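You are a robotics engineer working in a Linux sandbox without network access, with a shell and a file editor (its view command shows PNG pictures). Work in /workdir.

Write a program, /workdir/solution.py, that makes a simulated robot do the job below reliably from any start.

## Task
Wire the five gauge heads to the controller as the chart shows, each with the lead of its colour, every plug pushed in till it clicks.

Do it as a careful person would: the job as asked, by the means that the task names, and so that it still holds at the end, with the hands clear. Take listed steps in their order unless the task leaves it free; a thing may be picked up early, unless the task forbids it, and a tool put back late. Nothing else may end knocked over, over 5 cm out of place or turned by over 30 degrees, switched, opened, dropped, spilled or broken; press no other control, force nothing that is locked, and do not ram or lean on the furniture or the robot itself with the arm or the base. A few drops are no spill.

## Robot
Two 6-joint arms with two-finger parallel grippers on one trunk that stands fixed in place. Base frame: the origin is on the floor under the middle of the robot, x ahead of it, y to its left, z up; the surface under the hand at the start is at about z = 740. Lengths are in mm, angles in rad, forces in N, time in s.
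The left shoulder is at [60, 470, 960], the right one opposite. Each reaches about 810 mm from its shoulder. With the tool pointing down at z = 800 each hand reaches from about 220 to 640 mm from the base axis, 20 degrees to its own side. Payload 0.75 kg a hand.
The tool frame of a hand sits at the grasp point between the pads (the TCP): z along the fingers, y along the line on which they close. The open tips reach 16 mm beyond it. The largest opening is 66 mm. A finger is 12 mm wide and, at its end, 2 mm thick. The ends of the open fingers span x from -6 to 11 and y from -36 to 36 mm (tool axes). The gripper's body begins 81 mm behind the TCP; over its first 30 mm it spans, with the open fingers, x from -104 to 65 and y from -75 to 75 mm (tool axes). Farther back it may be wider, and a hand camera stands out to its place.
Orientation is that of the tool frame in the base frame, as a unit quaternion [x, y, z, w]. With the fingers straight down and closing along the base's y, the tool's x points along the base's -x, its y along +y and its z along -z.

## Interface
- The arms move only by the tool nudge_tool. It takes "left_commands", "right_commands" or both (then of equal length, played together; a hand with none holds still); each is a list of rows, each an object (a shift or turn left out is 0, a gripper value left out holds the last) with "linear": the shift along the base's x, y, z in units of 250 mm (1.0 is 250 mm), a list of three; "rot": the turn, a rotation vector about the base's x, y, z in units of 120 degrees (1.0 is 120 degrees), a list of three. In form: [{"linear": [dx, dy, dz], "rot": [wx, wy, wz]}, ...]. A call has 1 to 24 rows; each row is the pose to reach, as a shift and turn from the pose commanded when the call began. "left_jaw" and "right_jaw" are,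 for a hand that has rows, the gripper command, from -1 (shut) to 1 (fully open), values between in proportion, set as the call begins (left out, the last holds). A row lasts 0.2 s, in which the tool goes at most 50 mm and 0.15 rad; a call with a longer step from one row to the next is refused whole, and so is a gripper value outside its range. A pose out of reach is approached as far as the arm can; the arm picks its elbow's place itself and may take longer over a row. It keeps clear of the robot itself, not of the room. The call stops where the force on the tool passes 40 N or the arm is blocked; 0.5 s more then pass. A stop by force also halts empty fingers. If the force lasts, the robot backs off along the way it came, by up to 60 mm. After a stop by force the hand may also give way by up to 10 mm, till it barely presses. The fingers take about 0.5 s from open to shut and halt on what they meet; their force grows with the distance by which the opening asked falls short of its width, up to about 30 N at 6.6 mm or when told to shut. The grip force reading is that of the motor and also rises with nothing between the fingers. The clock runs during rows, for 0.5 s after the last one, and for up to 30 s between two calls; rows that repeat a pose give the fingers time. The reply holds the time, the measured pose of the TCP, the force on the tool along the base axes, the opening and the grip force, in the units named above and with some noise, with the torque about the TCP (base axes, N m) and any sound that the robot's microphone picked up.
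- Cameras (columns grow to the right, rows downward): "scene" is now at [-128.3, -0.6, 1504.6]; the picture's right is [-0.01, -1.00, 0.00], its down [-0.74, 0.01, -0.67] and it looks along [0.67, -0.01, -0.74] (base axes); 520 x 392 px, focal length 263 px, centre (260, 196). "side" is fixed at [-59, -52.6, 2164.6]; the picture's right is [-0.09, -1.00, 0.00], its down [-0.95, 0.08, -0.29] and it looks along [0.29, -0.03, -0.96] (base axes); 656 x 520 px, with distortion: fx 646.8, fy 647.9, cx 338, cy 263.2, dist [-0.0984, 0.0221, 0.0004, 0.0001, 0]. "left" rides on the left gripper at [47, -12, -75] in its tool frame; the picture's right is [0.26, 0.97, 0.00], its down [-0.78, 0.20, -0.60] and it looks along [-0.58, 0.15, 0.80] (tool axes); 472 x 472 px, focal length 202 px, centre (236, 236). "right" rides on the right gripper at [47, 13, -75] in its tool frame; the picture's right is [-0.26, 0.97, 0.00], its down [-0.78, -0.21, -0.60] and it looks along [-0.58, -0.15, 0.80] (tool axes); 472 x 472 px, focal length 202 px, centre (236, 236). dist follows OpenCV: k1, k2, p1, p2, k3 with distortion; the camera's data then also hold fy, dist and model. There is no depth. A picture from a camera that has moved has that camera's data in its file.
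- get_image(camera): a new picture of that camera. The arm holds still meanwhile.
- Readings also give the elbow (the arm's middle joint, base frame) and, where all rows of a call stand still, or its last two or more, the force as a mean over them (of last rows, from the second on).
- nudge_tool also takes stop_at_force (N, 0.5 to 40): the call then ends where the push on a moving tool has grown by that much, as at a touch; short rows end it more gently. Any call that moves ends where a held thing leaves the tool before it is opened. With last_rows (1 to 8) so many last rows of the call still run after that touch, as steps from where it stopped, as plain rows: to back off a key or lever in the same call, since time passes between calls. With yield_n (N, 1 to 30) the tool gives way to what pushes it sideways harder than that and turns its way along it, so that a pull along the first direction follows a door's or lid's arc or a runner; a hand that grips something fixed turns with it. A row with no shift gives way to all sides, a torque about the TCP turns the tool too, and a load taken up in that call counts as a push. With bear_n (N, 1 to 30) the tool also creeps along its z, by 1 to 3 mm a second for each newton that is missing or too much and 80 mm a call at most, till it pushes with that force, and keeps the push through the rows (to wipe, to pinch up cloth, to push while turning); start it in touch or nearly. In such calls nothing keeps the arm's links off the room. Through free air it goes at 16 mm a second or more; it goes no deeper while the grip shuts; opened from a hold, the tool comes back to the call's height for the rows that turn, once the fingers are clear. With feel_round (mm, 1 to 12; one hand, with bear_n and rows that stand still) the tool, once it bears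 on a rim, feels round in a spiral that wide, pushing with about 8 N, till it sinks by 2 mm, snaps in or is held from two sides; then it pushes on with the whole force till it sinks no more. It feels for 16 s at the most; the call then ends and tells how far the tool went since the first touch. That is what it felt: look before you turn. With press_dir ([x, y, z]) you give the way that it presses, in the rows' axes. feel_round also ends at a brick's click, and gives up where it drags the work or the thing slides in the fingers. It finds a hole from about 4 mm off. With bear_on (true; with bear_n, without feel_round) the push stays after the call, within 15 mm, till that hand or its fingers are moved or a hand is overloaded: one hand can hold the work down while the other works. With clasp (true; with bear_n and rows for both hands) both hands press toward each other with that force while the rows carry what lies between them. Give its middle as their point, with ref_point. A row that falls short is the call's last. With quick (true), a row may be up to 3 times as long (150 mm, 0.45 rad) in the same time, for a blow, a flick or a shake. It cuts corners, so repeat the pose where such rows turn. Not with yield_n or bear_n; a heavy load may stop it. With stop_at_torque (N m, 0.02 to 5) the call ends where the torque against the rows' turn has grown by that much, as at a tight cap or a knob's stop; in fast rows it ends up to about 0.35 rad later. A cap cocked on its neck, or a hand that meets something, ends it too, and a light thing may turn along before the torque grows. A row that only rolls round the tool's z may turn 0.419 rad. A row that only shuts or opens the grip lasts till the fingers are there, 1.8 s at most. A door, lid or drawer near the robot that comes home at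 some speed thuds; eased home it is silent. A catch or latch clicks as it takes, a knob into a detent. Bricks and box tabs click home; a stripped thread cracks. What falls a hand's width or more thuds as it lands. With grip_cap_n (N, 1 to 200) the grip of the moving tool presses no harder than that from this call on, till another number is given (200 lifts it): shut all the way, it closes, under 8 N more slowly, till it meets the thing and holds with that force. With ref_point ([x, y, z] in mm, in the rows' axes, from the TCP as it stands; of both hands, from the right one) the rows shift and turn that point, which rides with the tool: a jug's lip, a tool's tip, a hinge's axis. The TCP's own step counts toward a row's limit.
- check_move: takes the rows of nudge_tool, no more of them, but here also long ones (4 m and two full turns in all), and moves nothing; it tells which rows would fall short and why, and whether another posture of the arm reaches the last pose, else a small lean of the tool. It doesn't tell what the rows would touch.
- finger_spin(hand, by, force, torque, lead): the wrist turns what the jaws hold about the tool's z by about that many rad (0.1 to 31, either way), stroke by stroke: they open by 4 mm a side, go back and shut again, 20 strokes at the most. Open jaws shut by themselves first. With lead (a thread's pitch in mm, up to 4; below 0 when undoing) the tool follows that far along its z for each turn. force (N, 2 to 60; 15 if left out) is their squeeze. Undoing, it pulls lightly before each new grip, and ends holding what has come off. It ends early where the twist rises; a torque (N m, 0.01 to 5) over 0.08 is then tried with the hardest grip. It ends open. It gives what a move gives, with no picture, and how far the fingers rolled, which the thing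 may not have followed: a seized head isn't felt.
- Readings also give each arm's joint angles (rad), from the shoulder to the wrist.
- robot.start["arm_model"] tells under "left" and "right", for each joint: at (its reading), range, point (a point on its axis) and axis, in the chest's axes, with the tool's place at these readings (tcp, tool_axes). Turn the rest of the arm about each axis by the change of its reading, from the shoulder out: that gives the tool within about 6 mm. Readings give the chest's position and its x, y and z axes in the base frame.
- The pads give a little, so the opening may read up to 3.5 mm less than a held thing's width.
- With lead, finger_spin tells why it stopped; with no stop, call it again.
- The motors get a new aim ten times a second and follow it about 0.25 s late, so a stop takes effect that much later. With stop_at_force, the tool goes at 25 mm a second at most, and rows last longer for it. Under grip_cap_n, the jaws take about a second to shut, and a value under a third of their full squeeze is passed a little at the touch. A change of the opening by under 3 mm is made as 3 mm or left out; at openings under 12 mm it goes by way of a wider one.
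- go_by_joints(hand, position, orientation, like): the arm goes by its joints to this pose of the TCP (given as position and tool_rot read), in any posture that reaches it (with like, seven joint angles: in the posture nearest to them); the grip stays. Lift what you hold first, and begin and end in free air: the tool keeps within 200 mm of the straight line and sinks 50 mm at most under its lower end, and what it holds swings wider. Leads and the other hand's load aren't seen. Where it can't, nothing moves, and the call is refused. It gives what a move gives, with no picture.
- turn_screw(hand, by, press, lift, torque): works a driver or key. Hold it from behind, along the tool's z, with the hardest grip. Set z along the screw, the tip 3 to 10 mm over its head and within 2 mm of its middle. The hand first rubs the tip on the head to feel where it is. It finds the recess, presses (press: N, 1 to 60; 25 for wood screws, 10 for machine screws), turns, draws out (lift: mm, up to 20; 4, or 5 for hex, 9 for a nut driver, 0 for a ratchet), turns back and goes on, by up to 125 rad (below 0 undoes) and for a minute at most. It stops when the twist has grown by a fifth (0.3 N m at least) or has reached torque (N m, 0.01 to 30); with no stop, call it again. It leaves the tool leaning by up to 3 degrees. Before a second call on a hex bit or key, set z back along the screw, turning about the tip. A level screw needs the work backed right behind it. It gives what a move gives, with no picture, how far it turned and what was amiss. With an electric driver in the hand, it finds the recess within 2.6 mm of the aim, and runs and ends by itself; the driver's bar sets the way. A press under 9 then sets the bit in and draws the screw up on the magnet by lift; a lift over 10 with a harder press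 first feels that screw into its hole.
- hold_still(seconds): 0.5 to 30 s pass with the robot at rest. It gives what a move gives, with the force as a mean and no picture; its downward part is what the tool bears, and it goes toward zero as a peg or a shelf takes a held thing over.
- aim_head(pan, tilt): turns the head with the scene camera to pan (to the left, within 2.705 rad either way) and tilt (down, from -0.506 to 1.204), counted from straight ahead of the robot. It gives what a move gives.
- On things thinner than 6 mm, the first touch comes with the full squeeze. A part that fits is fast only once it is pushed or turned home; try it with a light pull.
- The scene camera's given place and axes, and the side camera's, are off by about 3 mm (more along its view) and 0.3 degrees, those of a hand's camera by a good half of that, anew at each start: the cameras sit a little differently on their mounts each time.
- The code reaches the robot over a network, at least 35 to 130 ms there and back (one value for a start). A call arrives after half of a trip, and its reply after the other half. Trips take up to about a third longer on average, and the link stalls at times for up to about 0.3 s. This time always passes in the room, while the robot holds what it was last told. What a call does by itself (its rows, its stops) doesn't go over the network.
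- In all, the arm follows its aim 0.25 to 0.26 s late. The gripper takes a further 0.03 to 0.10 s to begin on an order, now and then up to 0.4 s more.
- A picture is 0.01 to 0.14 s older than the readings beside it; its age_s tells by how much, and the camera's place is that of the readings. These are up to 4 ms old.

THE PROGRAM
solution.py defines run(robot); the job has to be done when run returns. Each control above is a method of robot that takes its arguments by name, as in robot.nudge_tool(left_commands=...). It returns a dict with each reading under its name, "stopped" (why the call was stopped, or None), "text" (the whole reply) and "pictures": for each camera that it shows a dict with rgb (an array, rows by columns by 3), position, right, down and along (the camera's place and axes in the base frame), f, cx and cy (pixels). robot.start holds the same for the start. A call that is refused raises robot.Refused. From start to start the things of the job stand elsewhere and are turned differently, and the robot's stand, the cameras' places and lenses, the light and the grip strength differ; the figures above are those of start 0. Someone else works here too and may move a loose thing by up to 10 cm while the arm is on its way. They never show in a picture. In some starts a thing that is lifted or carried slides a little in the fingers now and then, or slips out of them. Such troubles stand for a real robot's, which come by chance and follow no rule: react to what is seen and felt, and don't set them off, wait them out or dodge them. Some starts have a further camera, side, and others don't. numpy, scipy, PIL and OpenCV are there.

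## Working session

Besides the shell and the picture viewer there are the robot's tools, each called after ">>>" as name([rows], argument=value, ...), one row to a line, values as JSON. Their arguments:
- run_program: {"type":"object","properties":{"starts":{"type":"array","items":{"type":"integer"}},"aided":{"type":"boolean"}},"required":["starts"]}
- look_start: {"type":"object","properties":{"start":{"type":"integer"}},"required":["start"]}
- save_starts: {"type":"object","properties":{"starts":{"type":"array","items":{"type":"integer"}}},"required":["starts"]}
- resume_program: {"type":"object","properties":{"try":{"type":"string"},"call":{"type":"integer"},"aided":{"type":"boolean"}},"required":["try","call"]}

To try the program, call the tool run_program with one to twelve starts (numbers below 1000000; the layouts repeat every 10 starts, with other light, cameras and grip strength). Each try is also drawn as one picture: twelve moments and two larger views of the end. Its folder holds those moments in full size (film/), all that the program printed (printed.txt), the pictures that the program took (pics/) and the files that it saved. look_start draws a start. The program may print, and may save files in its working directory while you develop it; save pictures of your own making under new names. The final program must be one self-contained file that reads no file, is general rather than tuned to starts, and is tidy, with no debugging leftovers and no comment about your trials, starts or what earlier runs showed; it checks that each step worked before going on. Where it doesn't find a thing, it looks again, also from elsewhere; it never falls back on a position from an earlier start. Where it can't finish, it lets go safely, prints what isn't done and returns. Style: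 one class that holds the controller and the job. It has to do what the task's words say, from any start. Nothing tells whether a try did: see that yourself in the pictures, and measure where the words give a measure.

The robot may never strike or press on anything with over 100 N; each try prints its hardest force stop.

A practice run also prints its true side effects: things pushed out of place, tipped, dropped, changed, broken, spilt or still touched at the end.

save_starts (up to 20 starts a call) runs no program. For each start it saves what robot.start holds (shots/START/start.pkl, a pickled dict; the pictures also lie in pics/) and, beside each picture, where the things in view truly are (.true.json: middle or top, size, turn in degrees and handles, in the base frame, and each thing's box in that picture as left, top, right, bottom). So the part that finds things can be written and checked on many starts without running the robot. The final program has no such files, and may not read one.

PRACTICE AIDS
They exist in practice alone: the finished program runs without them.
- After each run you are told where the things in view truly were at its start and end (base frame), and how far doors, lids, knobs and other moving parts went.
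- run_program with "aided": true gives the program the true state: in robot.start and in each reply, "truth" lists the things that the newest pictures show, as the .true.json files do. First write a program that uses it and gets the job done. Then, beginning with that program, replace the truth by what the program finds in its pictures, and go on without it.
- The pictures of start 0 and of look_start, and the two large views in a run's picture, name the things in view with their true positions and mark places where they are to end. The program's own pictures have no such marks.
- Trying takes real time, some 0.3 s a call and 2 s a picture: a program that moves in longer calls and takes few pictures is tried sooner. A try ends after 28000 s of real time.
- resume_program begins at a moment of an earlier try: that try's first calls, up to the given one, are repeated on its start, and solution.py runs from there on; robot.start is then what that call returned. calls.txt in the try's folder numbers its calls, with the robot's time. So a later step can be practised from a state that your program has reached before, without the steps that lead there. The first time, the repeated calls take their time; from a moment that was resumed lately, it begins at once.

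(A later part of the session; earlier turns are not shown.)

View /workdir/tmp/a.png

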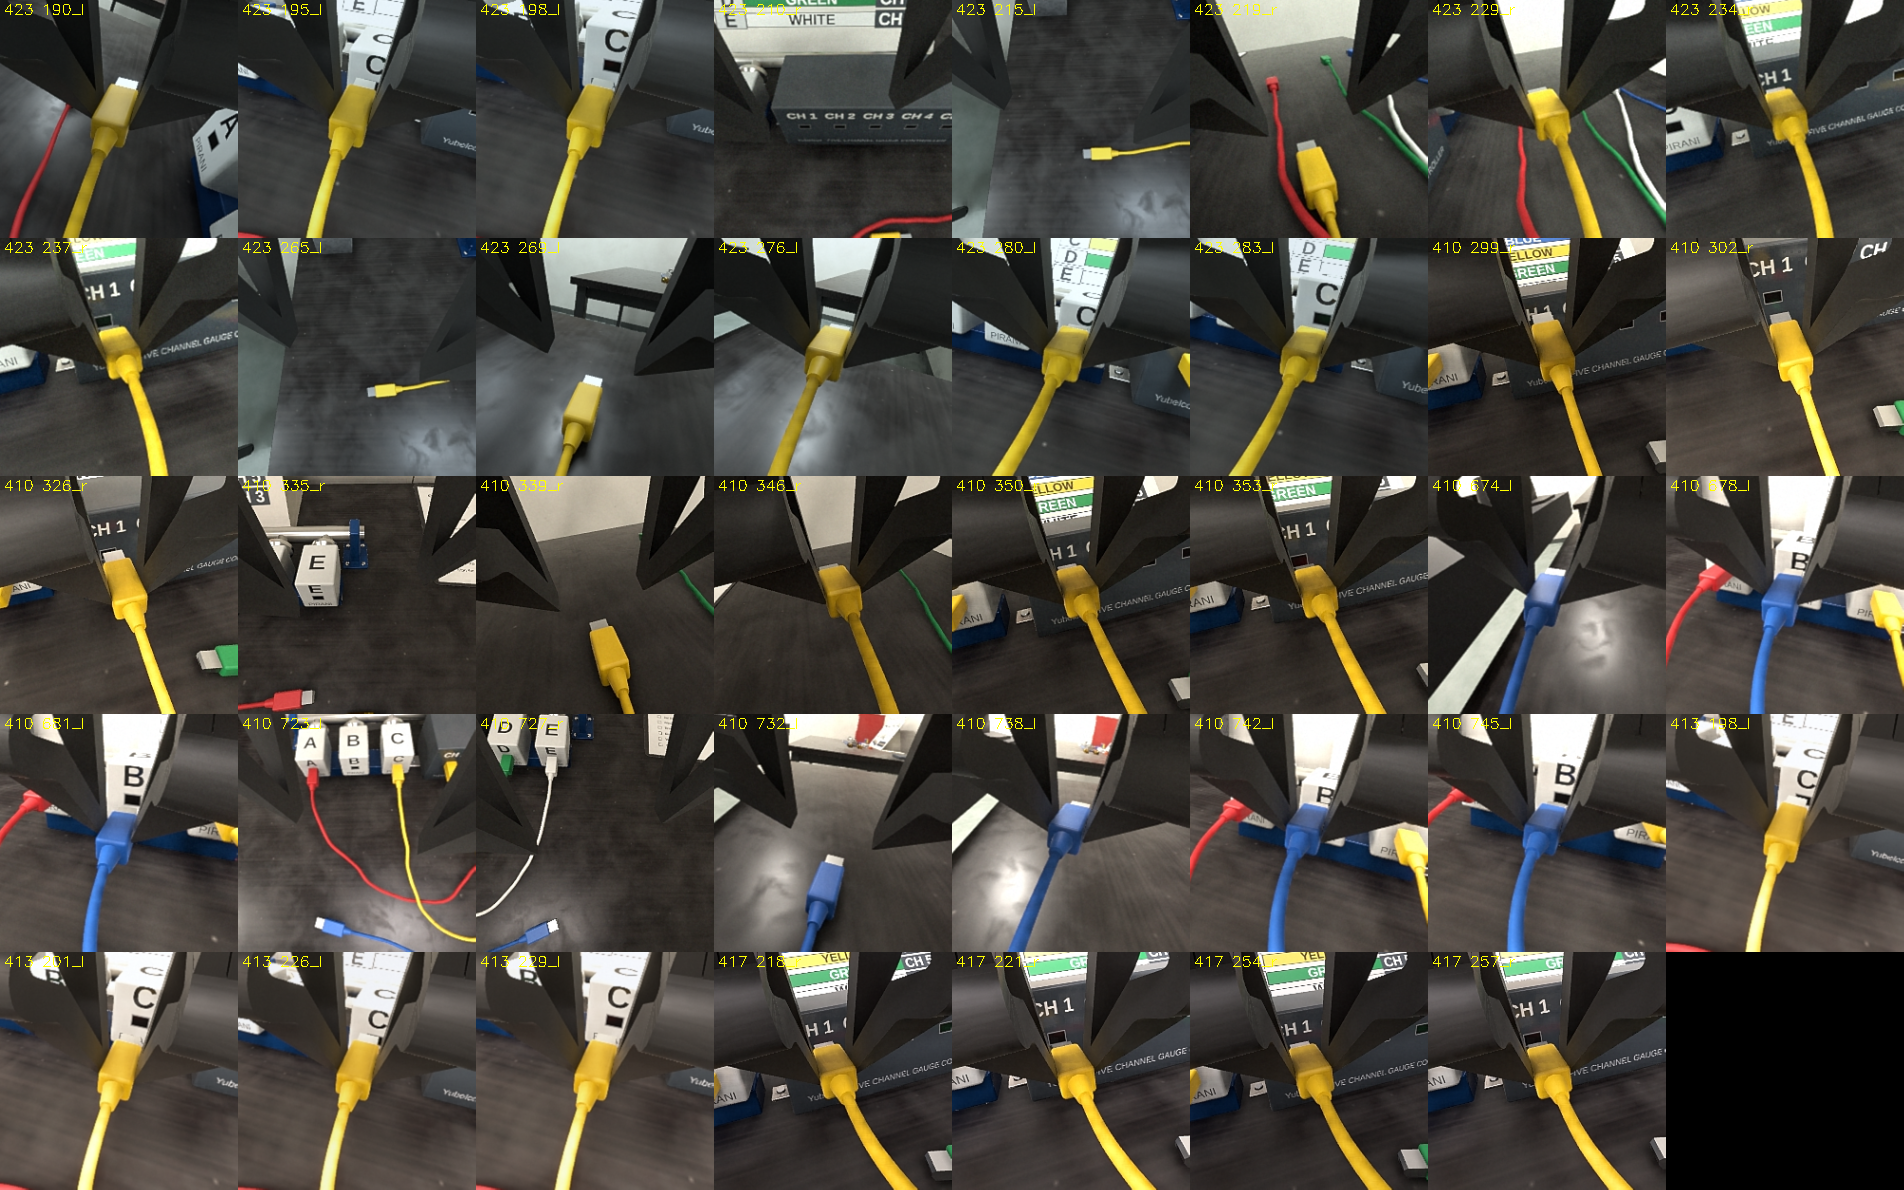

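```bash
cd /workdir && for s in "410 670 725" "410 300 336" "423 196 211"; do set -- $s; echo "== $1"; python - "$1" <<'E'
import sys,glob,os
r=sys.argv[1]; L=[l.split() for l in open(f'runs/040_start{r}/calls.txt')]
P=sorted(int(os.path.basename(f).split('_')[0]) for f in glob.glob(f'runs/040_start{r}/pics/*.png') if '/000_' not in f)
print(len(L),len(P),P[-1],set(l[3] for l in L))
E
done; sed -n '/def look(/,/^$/p' src/20_see.py; python - <<'E'
import glob,os
for r,a,b in (('410',681,723),('410',326,335),('423',198,210)):
    L=[l.split() for l in open(f'/workdir/runs/040_start{r}/calls.txt')]
    P=sorted(int(os.path.basename(f).split('_')[0]) for f in glob.glob(f'/workdir/runs/040_start{r}/pics/*.png') if '/000_' not in f)
    i,j=(n-P.index(n)-1 for n in (a,b))
    print(r,a,b,' '.join(f"{L[k][3][0]}{float(L[k][1])-float(L[k-1][1]):.1f}" for k in range(i,j)))
E
```

```text
== 410
796 122 848 {'aim_head', 'hold_still', 'get_image', 'go_by_joints', 'nudge_tool'}
== 410
796 122 848 {'get_image', 'nudge_tool', 'go_by_joints', 'aim_head', 'hold_still'}
== 423
692 107 742 {'nudge_tool', 'hold_still', 'go_by_joints', 'get_image', 'aim_head'}
    def look(self, camera):
        """A new picture with the true pose of its camera and the mask of what no finger hides."""
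        if camera in HANDS:
            self.wait()
        picture = self.robot.get_image(camera=camera)['pictures'][camera]
        return self.view_of(camera, picture)

410 681 723 g0.1 n1.1 h1.1 g0.0 n1.3 g0.8 g0.8 g0.8 g0.8 g0.8 g0.8 g0.7 g0.8 g0.8 g0.8 g0.7 g0.8 g0.8 g0.8 g0.7 g0.8 g0.8 g0.8 g0.8 g0.7 n1.0 n1.7 n1.5 n2.8 h1.0 g0.1 n3.0 h1.1 g0.1 n8.1 n1.0 h1.0 g0.1 n1.4 n1.2 n1.1
410 326 335 g0.8 g0.7 g0.8 g0.8 g0.8 g0.8 g0.8 g0.8
423 198 210 n1.4 n1.2 n1.6 h1.1 g0.1 n3.1 n1.1 h1.1 g0.0 n1.2 h1.1
```

```bash
cd /workdir && python - <<'E'
import glob,os
for r,a,b in (('410',681,723),('410',326,335),('423',198,210)):
    L=[l.split() for l in open(f'runs/040_start{r}/calls.txt')]
    P=sorted(int(os.path.basename(f).split('_')[0]) for f in glob.glob(f'runs/040_start{r}/pics/*.png') if '/000_' not in f)
    G=[k for k,l in enumerate(L) if l[3]=='get_image']
    i,j=(G[P.index(n)] for n in (a,b))
    print(r,a,b,len(P),len(G),' '.join(f"{L[k][3][:2]}{float(L[k][1])-float(L[k-1][1]):.1f}" for k in range(i,j+1)))
E
cmp solution.py tmp/solution_040.py && echo same
```

```text
410 681 723 122 122 ge0.1 nu1.2 go0.8 go0.8 go0.8 go0.7 go0.8 go0.8 go0.7 go0.8 go0.8 go0.8 go0.8 go0.8 go0.8 go0.7 go0.8 go0.8 go0.8 go0.8 go0.7 go0.8 go0.8 go1.0 go0.8 go0.8 go0.8 go1.0 go0.8 go0.8 go1.0 go0.8 nu2.0 nu0.9 nu3.6 nu1.2 nu1.2 nu1.2 nu2.1 nu3.6 ho1.1 ge0.1
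410 326 335 122 122 ge0.0 nu4.2 nu1.4 nu1.2 nu1.2 nu2.1 nu3.6 ho1.1 ge0.1
423 198 210 107 107 ge0.1 nu1.3 nu4.4 nu1.4 nu1.2 nu1.0 nu1.0 nu2.2 nu3.9 nu2.4 ho1.1 ge0.0
same
```

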